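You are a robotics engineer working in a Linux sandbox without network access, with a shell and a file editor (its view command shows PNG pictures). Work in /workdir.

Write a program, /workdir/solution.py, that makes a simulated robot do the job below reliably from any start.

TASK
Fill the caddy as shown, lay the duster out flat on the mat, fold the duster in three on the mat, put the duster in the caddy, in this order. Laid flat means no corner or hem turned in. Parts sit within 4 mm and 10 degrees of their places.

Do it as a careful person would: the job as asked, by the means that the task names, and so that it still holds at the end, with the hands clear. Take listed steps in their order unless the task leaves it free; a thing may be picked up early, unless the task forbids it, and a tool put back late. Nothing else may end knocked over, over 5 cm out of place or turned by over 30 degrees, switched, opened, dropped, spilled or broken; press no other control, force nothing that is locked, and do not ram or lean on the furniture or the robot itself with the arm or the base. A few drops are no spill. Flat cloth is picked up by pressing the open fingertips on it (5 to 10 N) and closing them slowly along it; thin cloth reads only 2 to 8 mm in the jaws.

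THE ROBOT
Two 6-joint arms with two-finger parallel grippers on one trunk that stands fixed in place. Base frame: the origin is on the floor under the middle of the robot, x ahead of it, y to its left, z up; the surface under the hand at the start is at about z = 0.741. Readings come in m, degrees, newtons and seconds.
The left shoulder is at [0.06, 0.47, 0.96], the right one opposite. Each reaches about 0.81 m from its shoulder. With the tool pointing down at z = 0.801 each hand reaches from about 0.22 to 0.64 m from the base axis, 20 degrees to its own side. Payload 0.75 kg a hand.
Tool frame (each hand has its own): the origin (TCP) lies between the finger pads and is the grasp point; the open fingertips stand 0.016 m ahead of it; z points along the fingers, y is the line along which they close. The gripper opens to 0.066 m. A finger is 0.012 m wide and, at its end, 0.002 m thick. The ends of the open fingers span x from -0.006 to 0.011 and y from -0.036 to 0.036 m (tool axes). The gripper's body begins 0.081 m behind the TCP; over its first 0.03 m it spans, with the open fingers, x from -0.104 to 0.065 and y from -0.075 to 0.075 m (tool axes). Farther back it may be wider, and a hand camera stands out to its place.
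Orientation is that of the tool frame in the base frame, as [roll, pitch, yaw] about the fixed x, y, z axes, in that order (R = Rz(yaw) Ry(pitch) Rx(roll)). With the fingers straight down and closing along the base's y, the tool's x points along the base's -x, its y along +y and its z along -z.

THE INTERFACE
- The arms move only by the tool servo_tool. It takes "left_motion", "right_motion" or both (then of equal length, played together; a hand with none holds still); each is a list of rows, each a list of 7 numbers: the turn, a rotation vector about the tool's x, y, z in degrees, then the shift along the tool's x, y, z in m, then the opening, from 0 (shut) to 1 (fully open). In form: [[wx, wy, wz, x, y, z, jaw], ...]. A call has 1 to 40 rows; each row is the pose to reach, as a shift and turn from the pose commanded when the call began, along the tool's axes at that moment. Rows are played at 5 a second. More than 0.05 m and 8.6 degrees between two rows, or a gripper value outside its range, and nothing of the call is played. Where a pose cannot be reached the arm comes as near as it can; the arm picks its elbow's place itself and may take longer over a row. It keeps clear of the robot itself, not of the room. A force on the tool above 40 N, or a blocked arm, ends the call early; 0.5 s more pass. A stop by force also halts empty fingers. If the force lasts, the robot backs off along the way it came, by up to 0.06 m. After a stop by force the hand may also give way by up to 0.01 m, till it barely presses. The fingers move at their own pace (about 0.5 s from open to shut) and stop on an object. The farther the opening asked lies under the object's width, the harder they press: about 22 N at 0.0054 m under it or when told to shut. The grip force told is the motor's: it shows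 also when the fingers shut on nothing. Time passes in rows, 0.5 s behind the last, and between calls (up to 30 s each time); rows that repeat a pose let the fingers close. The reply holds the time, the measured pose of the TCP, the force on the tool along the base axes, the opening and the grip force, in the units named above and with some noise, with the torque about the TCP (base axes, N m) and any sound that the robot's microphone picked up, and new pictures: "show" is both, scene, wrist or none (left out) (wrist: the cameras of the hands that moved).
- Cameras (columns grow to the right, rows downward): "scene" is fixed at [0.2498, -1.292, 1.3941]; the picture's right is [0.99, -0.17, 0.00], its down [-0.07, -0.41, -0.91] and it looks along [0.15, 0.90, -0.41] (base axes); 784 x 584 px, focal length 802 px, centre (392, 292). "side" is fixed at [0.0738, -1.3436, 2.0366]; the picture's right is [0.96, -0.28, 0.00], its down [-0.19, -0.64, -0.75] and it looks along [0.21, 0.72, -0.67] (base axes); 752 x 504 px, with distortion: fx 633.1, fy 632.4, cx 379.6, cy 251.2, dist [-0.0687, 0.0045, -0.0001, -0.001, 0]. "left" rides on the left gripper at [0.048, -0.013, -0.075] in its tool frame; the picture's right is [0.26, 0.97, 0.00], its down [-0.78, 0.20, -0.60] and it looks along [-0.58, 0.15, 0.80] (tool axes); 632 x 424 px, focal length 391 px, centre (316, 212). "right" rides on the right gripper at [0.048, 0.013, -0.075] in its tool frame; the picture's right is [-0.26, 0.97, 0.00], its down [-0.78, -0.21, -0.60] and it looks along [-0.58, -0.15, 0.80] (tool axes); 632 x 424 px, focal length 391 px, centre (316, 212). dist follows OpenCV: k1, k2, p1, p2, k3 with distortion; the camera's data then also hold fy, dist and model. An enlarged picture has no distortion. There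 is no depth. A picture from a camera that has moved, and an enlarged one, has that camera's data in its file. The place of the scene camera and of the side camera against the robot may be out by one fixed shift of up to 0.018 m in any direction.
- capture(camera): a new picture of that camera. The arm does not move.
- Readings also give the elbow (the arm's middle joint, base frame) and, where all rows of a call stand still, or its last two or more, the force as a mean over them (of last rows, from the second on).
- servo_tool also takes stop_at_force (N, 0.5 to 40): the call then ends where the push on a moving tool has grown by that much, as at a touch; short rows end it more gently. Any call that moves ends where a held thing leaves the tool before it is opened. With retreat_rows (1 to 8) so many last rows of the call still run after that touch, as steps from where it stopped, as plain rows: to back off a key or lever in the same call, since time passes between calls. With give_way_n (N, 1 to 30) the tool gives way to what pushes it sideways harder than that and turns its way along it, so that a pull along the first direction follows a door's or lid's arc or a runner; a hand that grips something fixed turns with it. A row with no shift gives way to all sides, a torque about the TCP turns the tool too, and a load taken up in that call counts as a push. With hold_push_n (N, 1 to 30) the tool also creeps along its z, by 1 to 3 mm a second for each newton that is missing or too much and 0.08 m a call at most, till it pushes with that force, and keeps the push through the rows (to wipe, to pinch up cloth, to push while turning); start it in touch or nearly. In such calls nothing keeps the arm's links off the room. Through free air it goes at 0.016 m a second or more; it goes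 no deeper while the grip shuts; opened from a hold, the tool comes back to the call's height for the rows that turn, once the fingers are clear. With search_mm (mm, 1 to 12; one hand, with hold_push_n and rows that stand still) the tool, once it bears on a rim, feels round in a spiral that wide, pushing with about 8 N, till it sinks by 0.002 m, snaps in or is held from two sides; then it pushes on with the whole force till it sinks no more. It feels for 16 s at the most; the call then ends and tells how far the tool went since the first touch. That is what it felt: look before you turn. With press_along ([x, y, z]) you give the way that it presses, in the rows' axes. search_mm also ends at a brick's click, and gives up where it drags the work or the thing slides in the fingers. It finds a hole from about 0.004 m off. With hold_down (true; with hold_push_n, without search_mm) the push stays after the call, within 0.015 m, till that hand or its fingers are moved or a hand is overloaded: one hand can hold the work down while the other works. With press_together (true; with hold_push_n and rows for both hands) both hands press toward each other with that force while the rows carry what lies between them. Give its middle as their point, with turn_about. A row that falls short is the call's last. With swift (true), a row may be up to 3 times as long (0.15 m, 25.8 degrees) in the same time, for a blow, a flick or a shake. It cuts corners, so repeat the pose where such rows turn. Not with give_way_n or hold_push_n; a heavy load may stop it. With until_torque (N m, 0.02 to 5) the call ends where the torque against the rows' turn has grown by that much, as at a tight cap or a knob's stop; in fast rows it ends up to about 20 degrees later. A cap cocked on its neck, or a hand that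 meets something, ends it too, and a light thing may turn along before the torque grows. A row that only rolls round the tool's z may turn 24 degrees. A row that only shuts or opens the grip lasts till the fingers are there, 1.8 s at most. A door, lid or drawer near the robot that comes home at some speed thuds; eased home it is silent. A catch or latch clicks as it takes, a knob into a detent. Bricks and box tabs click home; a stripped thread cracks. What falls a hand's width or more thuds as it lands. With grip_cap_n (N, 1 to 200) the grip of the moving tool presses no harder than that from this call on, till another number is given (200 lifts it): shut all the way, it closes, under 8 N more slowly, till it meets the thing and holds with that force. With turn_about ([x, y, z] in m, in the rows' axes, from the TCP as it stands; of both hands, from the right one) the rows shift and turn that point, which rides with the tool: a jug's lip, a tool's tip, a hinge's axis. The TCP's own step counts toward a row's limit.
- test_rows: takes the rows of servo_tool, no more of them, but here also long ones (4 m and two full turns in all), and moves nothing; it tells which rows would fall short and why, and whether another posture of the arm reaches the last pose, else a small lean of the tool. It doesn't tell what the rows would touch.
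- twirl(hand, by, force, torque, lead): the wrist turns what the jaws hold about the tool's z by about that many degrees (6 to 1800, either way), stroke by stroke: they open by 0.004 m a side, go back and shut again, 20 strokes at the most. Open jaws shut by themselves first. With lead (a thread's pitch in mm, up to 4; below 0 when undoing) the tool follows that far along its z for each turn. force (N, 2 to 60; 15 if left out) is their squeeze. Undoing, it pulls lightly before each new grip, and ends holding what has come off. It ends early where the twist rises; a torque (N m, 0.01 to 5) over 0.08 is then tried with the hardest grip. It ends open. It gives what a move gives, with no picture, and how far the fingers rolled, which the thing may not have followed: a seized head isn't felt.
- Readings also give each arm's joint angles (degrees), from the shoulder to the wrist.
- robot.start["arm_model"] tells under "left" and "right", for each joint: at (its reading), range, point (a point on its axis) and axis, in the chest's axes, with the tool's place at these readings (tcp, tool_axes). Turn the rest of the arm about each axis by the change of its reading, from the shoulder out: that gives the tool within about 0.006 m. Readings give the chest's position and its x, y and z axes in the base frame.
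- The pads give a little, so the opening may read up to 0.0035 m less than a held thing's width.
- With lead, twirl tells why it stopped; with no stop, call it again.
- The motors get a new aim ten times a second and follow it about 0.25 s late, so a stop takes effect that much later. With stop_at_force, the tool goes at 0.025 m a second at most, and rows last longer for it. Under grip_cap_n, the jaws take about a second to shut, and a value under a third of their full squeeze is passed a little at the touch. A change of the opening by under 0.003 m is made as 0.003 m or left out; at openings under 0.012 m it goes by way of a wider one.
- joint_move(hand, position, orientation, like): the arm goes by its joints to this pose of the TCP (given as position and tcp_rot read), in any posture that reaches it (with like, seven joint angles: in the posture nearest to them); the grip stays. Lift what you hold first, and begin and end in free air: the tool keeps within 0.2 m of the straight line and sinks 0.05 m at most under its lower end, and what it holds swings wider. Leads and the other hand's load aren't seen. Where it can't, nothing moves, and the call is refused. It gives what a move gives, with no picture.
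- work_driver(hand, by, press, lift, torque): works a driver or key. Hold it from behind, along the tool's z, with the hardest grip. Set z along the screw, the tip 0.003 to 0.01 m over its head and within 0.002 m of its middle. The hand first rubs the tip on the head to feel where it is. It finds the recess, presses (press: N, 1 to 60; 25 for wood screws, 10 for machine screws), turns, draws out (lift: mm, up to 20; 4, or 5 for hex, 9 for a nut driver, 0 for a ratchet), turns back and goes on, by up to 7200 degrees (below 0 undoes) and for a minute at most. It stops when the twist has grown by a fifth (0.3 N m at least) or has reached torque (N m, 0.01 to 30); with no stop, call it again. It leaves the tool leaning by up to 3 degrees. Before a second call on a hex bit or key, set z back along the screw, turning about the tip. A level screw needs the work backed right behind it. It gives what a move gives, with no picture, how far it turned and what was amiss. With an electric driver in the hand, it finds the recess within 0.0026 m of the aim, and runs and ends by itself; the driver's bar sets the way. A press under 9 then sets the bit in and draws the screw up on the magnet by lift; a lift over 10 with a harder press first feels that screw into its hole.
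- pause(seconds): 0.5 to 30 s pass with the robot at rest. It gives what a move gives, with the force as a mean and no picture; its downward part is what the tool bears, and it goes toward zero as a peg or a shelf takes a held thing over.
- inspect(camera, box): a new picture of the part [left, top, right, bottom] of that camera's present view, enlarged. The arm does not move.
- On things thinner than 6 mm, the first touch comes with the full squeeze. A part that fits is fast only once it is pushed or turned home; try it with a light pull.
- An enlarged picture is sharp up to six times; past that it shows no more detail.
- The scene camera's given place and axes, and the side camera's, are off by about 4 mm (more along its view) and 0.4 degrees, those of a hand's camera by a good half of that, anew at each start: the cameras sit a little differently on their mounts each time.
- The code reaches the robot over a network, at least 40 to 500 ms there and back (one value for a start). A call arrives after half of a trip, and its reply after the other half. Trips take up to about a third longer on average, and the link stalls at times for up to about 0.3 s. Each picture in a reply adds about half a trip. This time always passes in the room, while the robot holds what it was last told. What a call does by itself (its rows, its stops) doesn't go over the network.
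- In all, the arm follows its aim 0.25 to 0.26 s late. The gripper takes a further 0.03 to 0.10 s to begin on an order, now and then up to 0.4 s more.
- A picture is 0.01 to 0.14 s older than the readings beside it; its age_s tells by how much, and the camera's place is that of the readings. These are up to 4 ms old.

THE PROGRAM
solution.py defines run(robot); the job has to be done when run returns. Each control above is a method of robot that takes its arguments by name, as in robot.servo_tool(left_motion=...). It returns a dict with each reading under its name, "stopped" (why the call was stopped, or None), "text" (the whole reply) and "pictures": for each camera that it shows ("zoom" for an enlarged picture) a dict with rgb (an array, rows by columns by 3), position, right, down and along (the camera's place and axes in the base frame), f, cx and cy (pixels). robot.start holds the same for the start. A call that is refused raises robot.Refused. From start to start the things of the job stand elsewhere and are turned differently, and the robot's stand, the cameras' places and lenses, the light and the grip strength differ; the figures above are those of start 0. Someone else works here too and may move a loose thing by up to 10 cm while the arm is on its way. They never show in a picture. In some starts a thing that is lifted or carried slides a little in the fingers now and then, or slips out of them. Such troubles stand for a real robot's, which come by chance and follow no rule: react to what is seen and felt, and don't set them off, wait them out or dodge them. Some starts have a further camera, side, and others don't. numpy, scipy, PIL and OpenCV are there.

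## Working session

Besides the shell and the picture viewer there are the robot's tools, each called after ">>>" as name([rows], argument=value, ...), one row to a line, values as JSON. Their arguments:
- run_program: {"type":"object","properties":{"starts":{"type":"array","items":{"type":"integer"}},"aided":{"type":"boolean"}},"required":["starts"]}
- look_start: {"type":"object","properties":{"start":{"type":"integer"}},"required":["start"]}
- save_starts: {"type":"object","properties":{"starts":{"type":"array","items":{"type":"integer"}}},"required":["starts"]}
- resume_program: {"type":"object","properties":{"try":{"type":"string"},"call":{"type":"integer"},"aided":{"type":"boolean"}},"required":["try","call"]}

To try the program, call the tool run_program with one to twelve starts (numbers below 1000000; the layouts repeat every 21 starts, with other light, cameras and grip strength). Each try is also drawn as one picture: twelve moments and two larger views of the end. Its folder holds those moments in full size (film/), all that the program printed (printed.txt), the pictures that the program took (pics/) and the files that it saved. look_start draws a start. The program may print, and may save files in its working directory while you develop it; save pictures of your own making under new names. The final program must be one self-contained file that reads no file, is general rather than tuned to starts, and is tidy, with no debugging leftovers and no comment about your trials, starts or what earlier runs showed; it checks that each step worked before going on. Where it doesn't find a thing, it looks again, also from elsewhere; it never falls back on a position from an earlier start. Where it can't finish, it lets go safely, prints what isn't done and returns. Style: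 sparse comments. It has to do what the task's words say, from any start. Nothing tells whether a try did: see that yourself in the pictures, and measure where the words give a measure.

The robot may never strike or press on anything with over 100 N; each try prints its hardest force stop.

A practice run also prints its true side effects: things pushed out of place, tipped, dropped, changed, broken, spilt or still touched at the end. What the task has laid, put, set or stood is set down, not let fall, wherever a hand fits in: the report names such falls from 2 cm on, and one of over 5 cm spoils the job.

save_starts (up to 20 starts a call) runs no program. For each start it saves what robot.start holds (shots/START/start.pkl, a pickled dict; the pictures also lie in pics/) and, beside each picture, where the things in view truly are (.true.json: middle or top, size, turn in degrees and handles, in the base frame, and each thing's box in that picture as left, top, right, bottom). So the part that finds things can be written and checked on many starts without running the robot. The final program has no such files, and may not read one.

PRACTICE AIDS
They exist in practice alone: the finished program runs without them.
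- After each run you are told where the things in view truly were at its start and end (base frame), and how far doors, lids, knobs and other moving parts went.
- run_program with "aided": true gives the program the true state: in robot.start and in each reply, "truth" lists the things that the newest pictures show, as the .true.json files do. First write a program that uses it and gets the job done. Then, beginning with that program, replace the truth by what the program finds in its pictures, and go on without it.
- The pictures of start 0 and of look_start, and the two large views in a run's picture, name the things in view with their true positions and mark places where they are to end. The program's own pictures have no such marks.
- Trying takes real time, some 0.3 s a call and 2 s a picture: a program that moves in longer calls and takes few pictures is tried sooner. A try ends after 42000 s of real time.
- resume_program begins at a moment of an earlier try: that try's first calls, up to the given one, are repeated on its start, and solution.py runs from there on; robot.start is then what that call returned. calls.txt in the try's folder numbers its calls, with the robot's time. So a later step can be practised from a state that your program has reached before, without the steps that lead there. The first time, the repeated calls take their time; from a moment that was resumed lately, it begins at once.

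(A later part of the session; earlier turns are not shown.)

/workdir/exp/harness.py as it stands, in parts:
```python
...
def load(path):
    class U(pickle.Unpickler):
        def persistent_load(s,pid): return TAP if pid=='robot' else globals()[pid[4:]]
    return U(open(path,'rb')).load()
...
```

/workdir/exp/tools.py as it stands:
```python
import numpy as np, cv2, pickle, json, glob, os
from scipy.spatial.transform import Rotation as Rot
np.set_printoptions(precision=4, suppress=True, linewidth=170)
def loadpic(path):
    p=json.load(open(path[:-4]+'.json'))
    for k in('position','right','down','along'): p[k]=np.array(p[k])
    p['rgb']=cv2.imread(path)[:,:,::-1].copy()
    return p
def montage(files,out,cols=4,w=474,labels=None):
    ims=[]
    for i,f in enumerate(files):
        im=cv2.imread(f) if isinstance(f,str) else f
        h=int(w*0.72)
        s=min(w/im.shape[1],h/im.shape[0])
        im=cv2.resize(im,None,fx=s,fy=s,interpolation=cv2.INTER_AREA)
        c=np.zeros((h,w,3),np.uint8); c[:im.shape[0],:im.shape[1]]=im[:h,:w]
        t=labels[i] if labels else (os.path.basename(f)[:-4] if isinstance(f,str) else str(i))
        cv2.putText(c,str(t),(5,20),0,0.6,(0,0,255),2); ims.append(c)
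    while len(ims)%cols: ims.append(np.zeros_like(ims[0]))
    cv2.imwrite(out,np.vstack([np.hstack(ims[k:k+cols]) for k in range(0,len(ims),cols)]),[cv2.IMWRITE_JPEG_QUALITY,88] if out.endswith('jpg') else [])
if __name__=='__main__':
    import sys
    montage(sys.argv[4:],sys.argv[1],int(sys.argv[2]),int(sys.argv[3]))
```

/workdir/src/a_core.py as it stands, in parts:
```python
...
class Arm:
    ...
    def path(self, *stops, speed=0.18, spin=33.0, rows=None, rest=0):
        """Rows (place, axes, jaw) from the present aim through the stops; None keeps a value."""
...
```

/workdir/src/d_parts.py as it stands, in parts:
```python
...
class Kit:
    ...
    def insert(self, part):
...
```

View /tmp/m0.png

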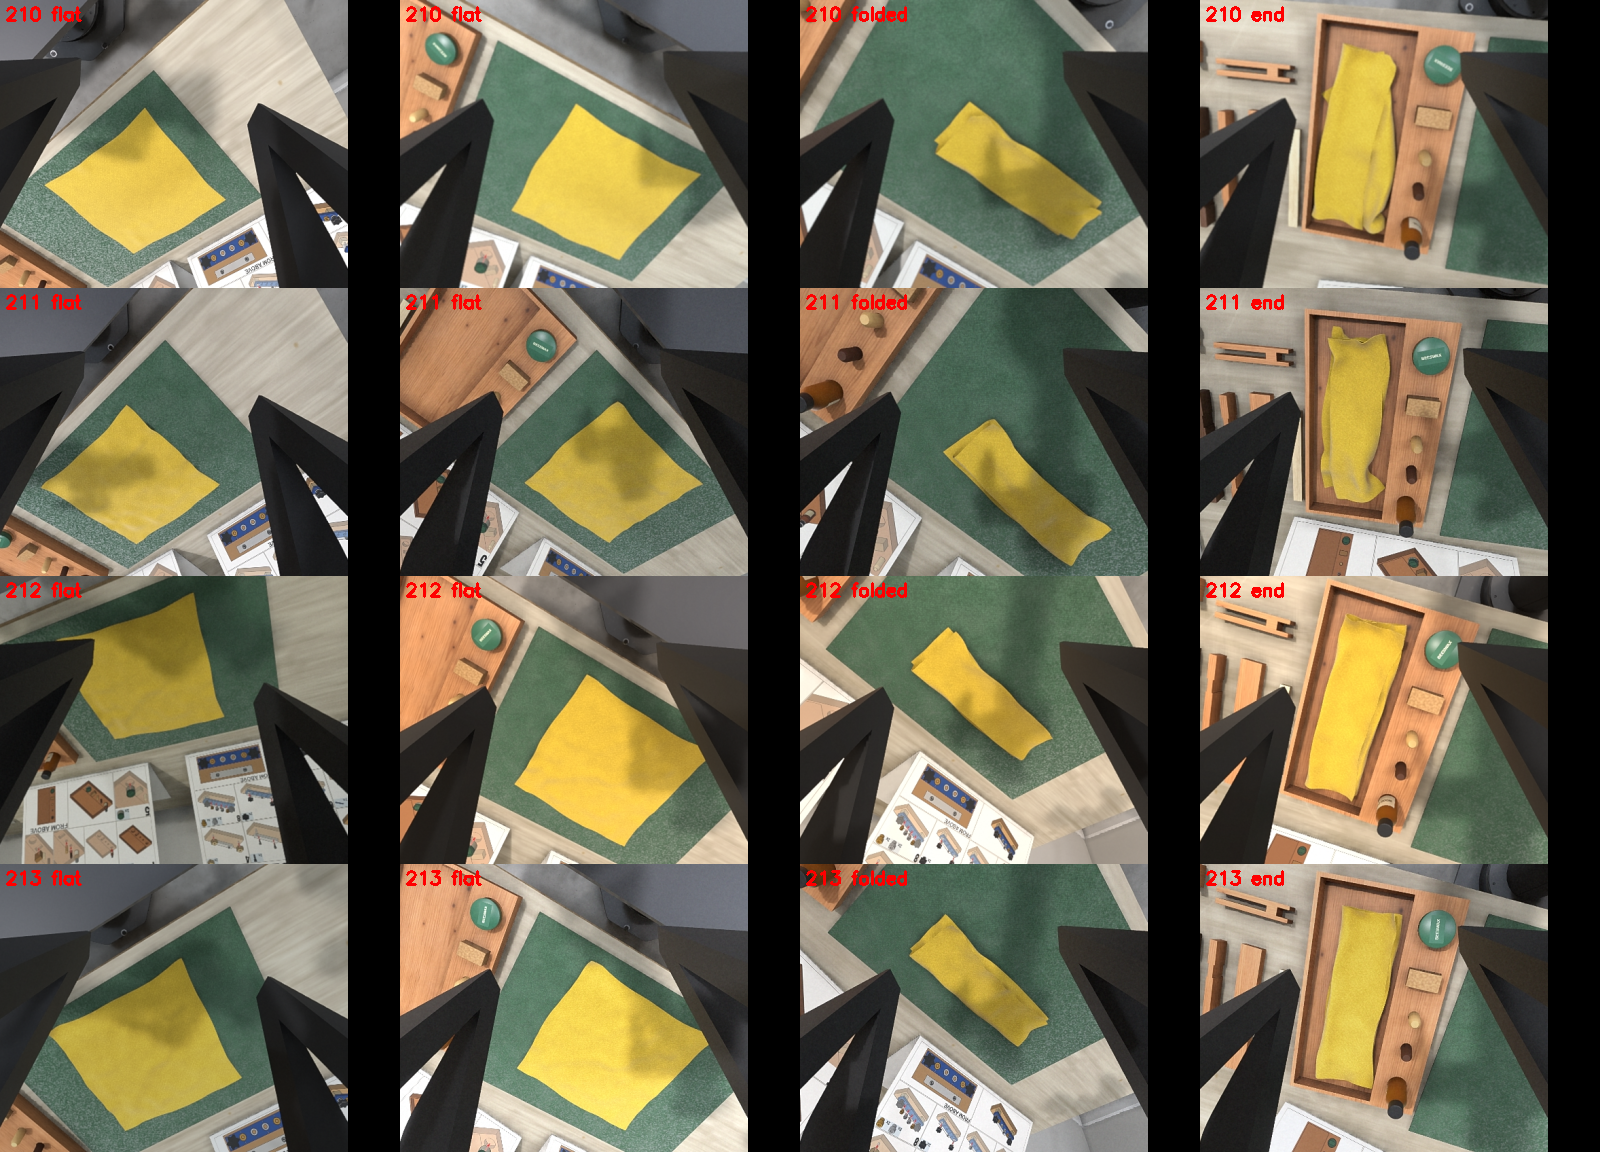

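View /tmp/m4.png

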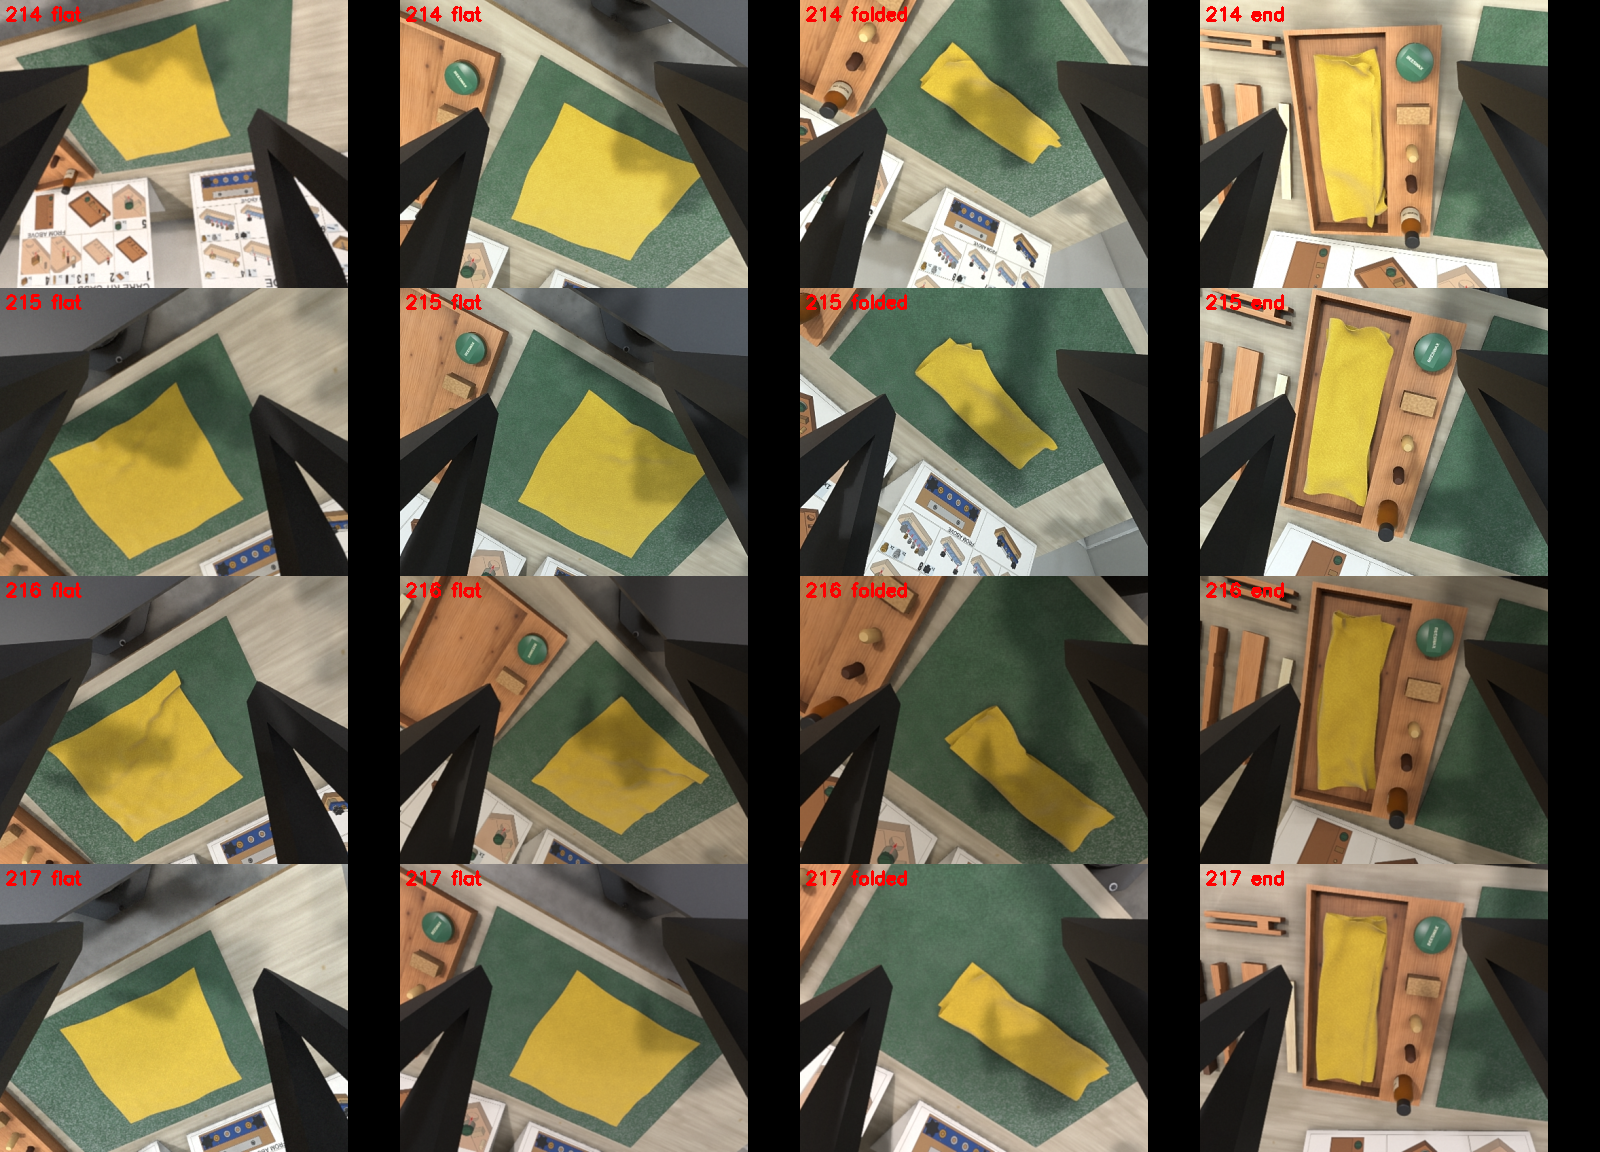

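View /tmp/m8.png

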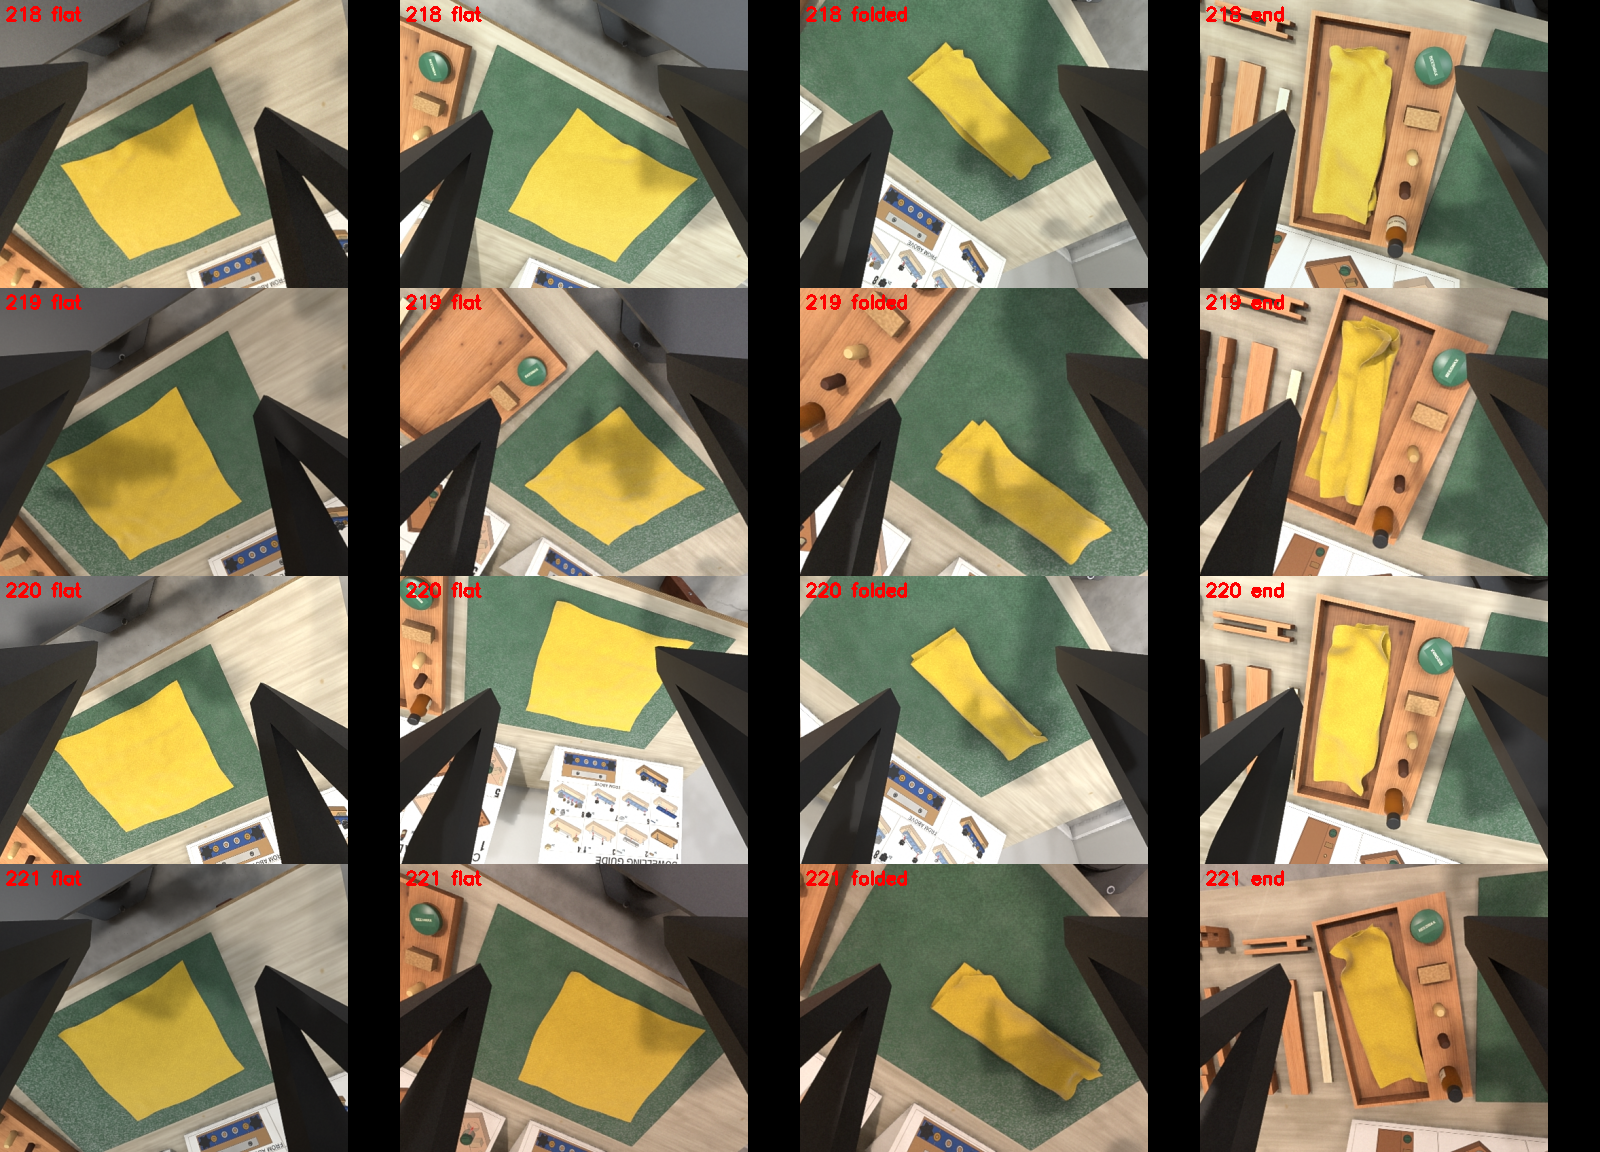

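```bash
cd /workdir && python - <<'E'
import sys,glob,cv2; sys.path.insert(0,'exp')
from tools import montage
ims=[];lab=[]
fs=sorted(glob.glob('runs/032_start216/pics/*.png'))
for f in fs[-10:-5]:
    ims.append(cv2.imread(f)); lab.append('216 '+f.split('/')[-1][:9])
for s in (210,218,219):
    fs=sorted(glob.glob(f'runs/032_start{s}/pics/*.png'))
    ims.append(cv2.imread(fs[-2])); lab.append(f'{s} before scoop')
ims.append(cv2.imread(fs[-1])); lab.append('219 end')
montage(ims,'/tmp/m.png',3,530,lab)
E
```

```text
(no output)
```

View /tmp/m.png

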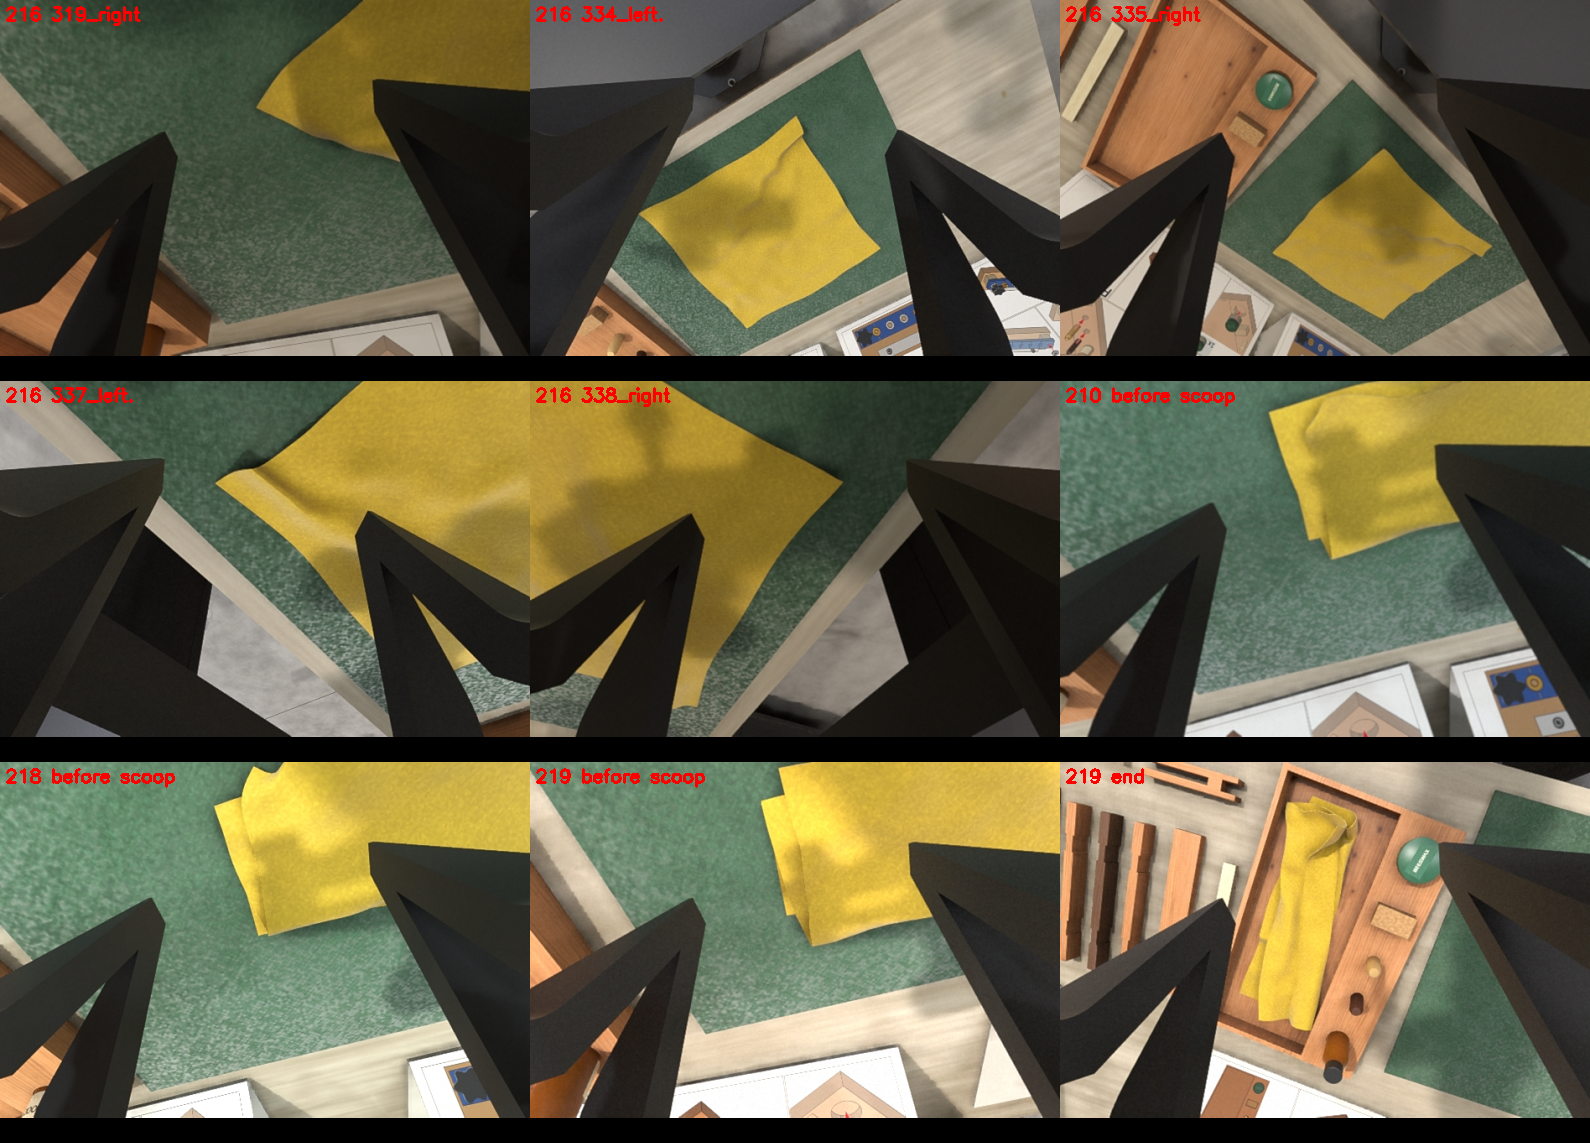

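```bash
cd /workdir; for d in runs/02[2-9]_* runs/03[0-2]_*; do echo "$(stat -c %y $d/calls.txt | cut -c9-16) $d $(tail -1 $d/calls.txt)"; done | awk '{k=substr($3,6,3); if(k!=p)print; p=k}'; cat build.sh; cat exp/e15.py exp/e20.py; ls exp
```

```text
01 00:00 runs/022_start140 720 1347.7 s servo_tool
01 00:00 runs/023_start145 308 386.8 s capture
01 00:00 runs/024_start146 294 486.2 s servo_tool
01 00:00 runs/025_start146 323 542.1 s inspect
01 00:00 runs/026_start146 386 699.9 s inspect
01 00:00 runs/027_start146 357 617.6 s inspect
01 00:00 runs/028_start146 325 548.7 s inspect
01 00:00 runs/029_start146 406 733.9 s inspect
01 00:00 runs/030_start146 400 727.7 s inspect
01 00:00 runs/031_start168 343 497.1 s servo_tool
01 00:00 runs/032_start210 332 454.0 s servo_tool
cat src/a_core.py src/b_bench.py src/c_sight.py src/d_parts.py src/e_cloth.py exp/harness.py exp/parts1.py $1 > solution.py
main=plain
def main(robot):
    import glob
    rig,kit=load(glob.glob(f'/workdir/runs/022_start{START}/ck_filled*')[0]); rig.robot=robot
    for a in rig.arms: a.read(robot.start); a.resync(); a.jaw=a.gap/OPENING
    D=Duster(rig,kit); D.spreads=1; D.patch=D.middle,WIDE
    for _ in range(4):
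        try: D.step()
        except Mishap as e: say('MISHAP',e); D.release()
        closeup(rig,at(D.middle,0.745),'view',0.16)
        if D.stage=='folded': break
base0.py
cl.py
cloth0.py
cloth1.py
ds.py
e1.py
e10.py
e11.py
e12.py
e13.py
e14.py
e15.py
e16.py
e17.py
e18.py
e19.py
e2.py
e20.py
e3.py
e4.py
e5.py
e6.py
e7.py
e8.py
e9.py
ed.py
ends.py
fit1.py
fit2.py
fit3.py
fit_finger.py
harness.py
kin.py
mkdata.py
mock.py
ortho.py
parts1.py
pics.py
replay.py
rv.py
stages.py
stiff.py
sum.sh
t_cad.py
t_chk.py
t_conf.py
t_conf_show.py
t_corn.py
t_hand.py
t_lack.py
t_lag.py
t_mat.py
t_out.py
t_pinch.py
t_seat.py
t_seat2.py
t_slide.py
t_stow.py
t_sv.py
t_tin.py
t_tip.py
t_tip2.py
t_told.py
t_told2.py
t_tpl.py
tools.py
top.py
tries.py
zm.py
```

```bash
cd /workdir && cat exp/dbg*.py 2>/dev/null | cut -c1-200 | head -120; grep -n "#D" src/e_cloth.py | cut -c1-210; for d in runs/031_*; do echo $d $(grep -h "pinch" $d/notes.txt | tail -1 | cut -c1-150); done
```

```text
144:        outline = Outline(sights, centre, (0.32, 0.32))  #D
145:        say('see', round(outline.area / SIDE ** 2, 3), outline.true.mean().round(2), np.array(outline.box()[1:3]), round(outline.lack(-1) * 1e3), round(outline.lack(1) * 1e3), [c[0].round(3) for c in outlin
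188:        say('pinch', [(arm.gap, arm.squeeze) for arm in poses])  #D
203:        show(arm, 'wiped')  #D
211:        say('nudge', spot, stroke)  #D
229:        say('slide', arm.name, spot, stroke, share, round(swing), round(aside))  #D
251:                say('corner', corner.tip, round(bearing(corner.inward)), corner.blunt, ((corners[arm].tip - corner.tip) * 1e3).round(), round(bearing(corners[arm].inward)), corners[arm].blunt)  #D
280:        say('carried', [(arm.gap, arm.force.round(0)) for arm in ways])  #D
350:        fault(self.rig, None, 'spread')  #D
382:        say('end', end, ((close.end(middle, along) - end) * 1e3).round(1), (close.centre - middle) @ planar(90) @ along)  #D
397:        closeup(self.rig, at(start, 0.765), 'raised')  #D
399:        fault(self.rig, arm, 'hung')  #D
401:        closeup(self.rig, over(0.1, 0.15), 'above', 0.18)  #D
403:        closeup(self.rig, over(0, 0.02), 'down', 0.18)  #D
419:        say('tray', round(outline.area / SIDE ** 2, 3), local.min(0), local.max(0), outline.true.mean().round(2)); duster()  #D
462:            dump((self.rig, self.kit, self), 'flat')  #D
466:            dump((self.rig, self.kit, self), 'folded')  #D
492:                say('MISHAP', mishap)  #D
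runs/031_start168 [330 t=465] pinch [(0.0025, 32.9)]
runs/031_start169 [333 t=487] pinch [(0.0026, 33.6)]
runs/031_start172 [329 t=468] pinch [(0.0024, 32.8)]
runs/031_start173 [303 t=399] pinch [(0.0023, 32.7)]
runs/031_start175 [338 t=516] pinch [(0.0027, 28.9)]
runs/031_start176 [343 t=561] pinch [(0.0024, 32.9)]
runs/031_start179 [341 t=515] pinch [(0.0027, 29.0)]
runs/031_start180 [409 t=586] pinch [(0.0019, 22.6)]
runs/031_start182 [325 t=435] pinch [(0.002, 26.4)]
runs/031_start185 [307 t=405] pinch [(0.0034, 32.1)]
runs/031_start186 [336 t=445] pinch [(0.0027, 14.3)]
runs/031_start187 [296 t=367] pinch [(0.0022, 26.9)]
```

```bash
cd /workdir && cat exp/harness.py | cut -c1-200; grep -n "^def \|^class " exp/parts1.py; sed -n '/^def closeup/,/^def /p;/^def duster/,/^def /p;/^def plain/,/^def /p' exp/parts1.py | cut -c1-220; cat exp/e14.py | cut -c1-200
```

```text
import re, pickle, time, os, sys, traceback
np.set_printoptions(precision=4, suppress=True, linewidth=170)
class Tap:
    def __init__(s, robot):
        s._r=robot; s.start=robot.start; s.Refused=robot.Refused; s.log=[]; s.t0=time.time(); s.last=robot.start; s.truth=robot.start.get('truth',[]); s.time=robot.start.get('time',0)
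        s.log.append(('start',{},s.strip(robot.start)))
    def strip(s,r):
        e={k:v for k,v in r.items() if k!='pictures'}
        e['pictures']={c:{a:b for a,b in p.items() if a!='rgb'} for c,p in r.get('pictures',{}).items()}; e['wall']=time.time()-s.t0
        return e
    def __getattr__(s,name):
        f=getattr(s._r,name)
        def call(**kw):
            r=f(**kw); s.log.append((name,kw,s.strip(r))); s.truth=r.get('truth',s.truth)
            if 'time' in r: s.last=r; s.time=r['time']
            if r.get('stopped'): say('STOPPED',r['stopped'][:150])
            return r
        return call
    @property
    def n(s): return len(s.log)-1
TAP=None
START=int((os.getcwd().split('start')[-1] or '0').split('_')[0]) if 'start' in os.getcwd() else 0
def truth(name,key=None):
    for t in TAP.truth:
        if t['name']==name and (key is None or key in t): return t
def say(*a):
    with open('notes.txt','a') as f: print(f'[{TAP.n} t={TAP.time:.0f}]',re.sub(r'\s+',' ',re.sub(r'np\.(float|int)(64|32)|array','',' '.join(map(str,a)))).replace('( ','(').replace('[ ','['),file=f)
def show(arm,t=''):
    p,R=arm.pose; a,A=arm.aim
    say(t,arm.name,'p',p,'err',((p-a)*1e3).round(1),np.degrees(turn_of(R@A.T)).round(1),'F',arm.force.round(1),'gap',arm.gap,arm.squeeze)
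def dump(obj,name):
    import io
    class P(pickle.Pickler):
        def persistent_id(s,o):
            if o is TAP: return 'robot'
            if isinstance(o,type) and o.__module__==__name__: return 'cls:'+o.__name__
            return None
        def reducer_override(s,o):
            if type(o).__module__==__name__ and not isinstance(o,type) and hasattr(o,'__dict__') and not callable(o):
                return (object.__new__,(type(o),),o.__dict__)
            return NotImplemented
    with open(f'ck_{name}_{TAP.n}.pkl','wb') as f: P(f).dump(obj)
    say('checkpoint',name)
def load(path):
    class U(pickle.Unpickler):
        def persistent_load(s,pid): return TAP if pid=='robot' else globals()[pid[4:]]
    return U(open(path,'rb')).load()
def run(robot):
    global TAP
    TAP=Tap(robot)
    try: main(TAP)
    except Exception: say('CRASH',traceback.format_exc()[-900:]); print('crash')
    finally:
        say('end'); pickle.dump(TAP.log,open('log.pkl','wb'))
2:def true_error(part,place,mat):
6:def closeup(rig,p,t='',half=0.06):
13:def duster(t=''):
17:def fault(rig,arm,t):
20:def plain(robot):
def closeup(rig,p,t='',half=0.06):
    if 'scene' not in rig.robot.start['pictures']: rig.robot.start['pictures']['scene']=rig.robot.capture(camera='scene')['pictures']['scene']
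    v=rig.view('scene',rig.robot.start['pictures']['scene']); uv=v.project(p); r=half*v.f[0]/norm(p-v.c)*np.array([1.33,1])
    lim=np.array(v.rgb.shape[1::-1])-1; lo,hi=np.clip(uv-r,0,lim-20),np.clip(uv+r,20,lim)
    try: rig.robot.inspect(camera='scene',box=[int(x) for x in np.r_[lo,hi]])
    except Exception as e: say('nozoom',e)
    duster(t)
def duster(t=''):
def duster(t=''):
    d=truth('duster')
    if d: say(t,'duster',d['own_corners'],d['lies_open'],d['top_z'])
FAULTS={}
def fault(rig,arm,t):
def plain(robot):
    rig, kit, D = Rig(robot), None, None
    try:
        kit = Kit(rig, *survey_bench(rig))
        dump((rig, kit), 'survey')  #D
        for part in PARTS:
            kit.fit_in(part)
        dump((rig, kit), 'filled')  #D
        D = Duster(rig, kit)
        D.finish()
        print("done")
    except Failed as failure:
        steps = ["fill the caddy", "lay the duster flat", "fold the duster", "put the duster in the caddy"]
        done = {"loose": 1, "flat": 2}.get(D.stage, 3) if D else 0
        print(f"{failure}; not done: {', '.join(steps[done:])}")
        say('FAILED', failure)  #D
        if kit:
            with suppress(Failed):
                (D or kit).release()
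    with suppress(Failed):
        rig.play({arm: arm.path(park(arm)[:2]) for arm in rig.arms})
VAR={1:0,2:1,3:2,6:3,9:4,10:5,12:0,13:1,15:2,16:3,22:4,23:5}
def main(robot):
    k=VAR.get(START-63,0)
    V=dict(shift=[0,0,0,0.012,0.012,0.012][k],scoop=[(-0.005,0.045,5,12,1),(-0.005,0.06,4,14,0),(-0.005,0.035,6,12,1),(0.004,0.045,4,12,0),(0.004,0.04,4,12,1),(-0.004,0.045,5,12,1)][k])
    rig=Rig(robot); mat,seen=survey_bench(rig); kit=Kit(rig,mat,seen); D=Duster(rig,kit); dump((rig,kit),'survey'); L,R=rig.arms; set_zoom(rig,mat)
    say('gauge',mat[:2]-truth('mat')['top'][:2],V)
    kit.note_caddy(gaze(rig,{R:(kit.caddy[:2]+[0,0.03],(0.16,0.08))},0.78),kit.caddy[:2],(0.1,0.1))
    stage=0
    for k in range(5):
        try:
            if stage==0: D.fetch(D.see(mat[:2]+[0.08,0.3],(0.16,0.15),[L])); stage=1
            if stage==1: D.spread(D.see(D.middle+[0.01,0.05],(0.17,0.19))); stage=2
            o=D.see(D.middle,(0.16,0.165))
            if o.area<0.93*SIDE**2: D.spread(o); continue
            dump((rig,kit),'flat'); D.fold(o,V); break
        except Mishap as e:
            say('MISHAP',e); rig.play({a:a.path((None,None,1.0),(at(a.aim[0],max(a.aim[0][2],0.86)),)) for a in rig.arms})
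    o=D.see(np.array([0.49,D.middle[1]]),(0.08,0.165)); dump((rig,kit),'folded')
    tray=D.stow(o,V); Outline(gaze(rig,{R:(tray,(0.17,0.08))}),tray,(0.2,0.12)); duster('end')
```

```bash
cd /workdir && sed -n '/    def hands(self/,/    def take_strip/p' src/e_cloth.py | cut -c1-170 | grep -n "#D"; sed -n '/    def step(self/,/    def finish/p' src/e_cloth.py | grep -n "#D" | cut -c1-200; sed -n 145p src/e_cloth.py; cat exp/cl.py | cut -c1-220; python - <<'E'
import pickle,glob
l=pickle.load(open('runs/031_start168/log.pkl','rb'))
print(l[0][2]['arm_model']['left']['range'])
E
```

```text
20:        fault(self.rig, None, 'spread')  #D
24:            dump((self.rig, self.kit, self), 'flat')  #D
28:            dump((self.rig, self.kit, self), 'folded')  #D
        say('see', round(outline.area / SIDE ** 2, 3), outline.true.mean().round(2), np.array(outline.box()[1:3]), round(outline.lack(-1) * 1e3), round(outline.lack(1) * 1e3), [c[0].round(3) for c in outline.corners()]); duster()  #D
"""Compact cloth log: cl.py run"""
import glob,re,ast,sys
for d in sorted(glob.glob(f'runs/{sys.argv[1]}_*')):
    out=[]
    for l in open(d+'/notes.txt'):
        n=l[1:l.find(' ')]; l=l[l.find(']')+2:].strip()
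        m=re.match(r'(\w*) ?duster (\[\[.*\]\]) ([\d.]+) ([\d.]+)',l)
        if m:
            if m[1]: continue
            c=ast.literal_eval(m[2]); c.sort(key=lambda p:p[0]); nn=sorted(c[:2],key=lambda p:-p[1])
            out.append('T%s z%d,%d x%d,%d'%(m[3],*[round((p[2]-.743)*1e3) for p in nn],*[round(p[0]*1e3) for p in nn]))
        elif l.startswith('see'): out.append(f'\n  [{n}] see'+l.split()[1]+' '+re.search(r'\[(.*?)\]',l)[1])
        elif l.startswith('skim'): out.append('sk%s'%l.split(']')[0].split()[-1])
        elif l.startswith('pinch'): out.append('p'+''.join('+' if float(g)>0.0005 else '0' for g in re.findall(r'\(([\d.e-]+),',l)))
        elif l.startswith(('SKIM','MISHAP','FAULT','CRASH','FAILED','tray','STOPPED','SHORT')): out.append(l[:90])
        elif l.startswith('checkpoint f'): out.append(l[11:].upper())
    print(d[5:],' '.join(out))
[[-175.0, 175.0], [-104.0, 70.0], [0.0, 0.0], [2.0, 178.0], [-175.0, 175.0], [-105.0, 126.0], [-175.0, 175.0]]
```

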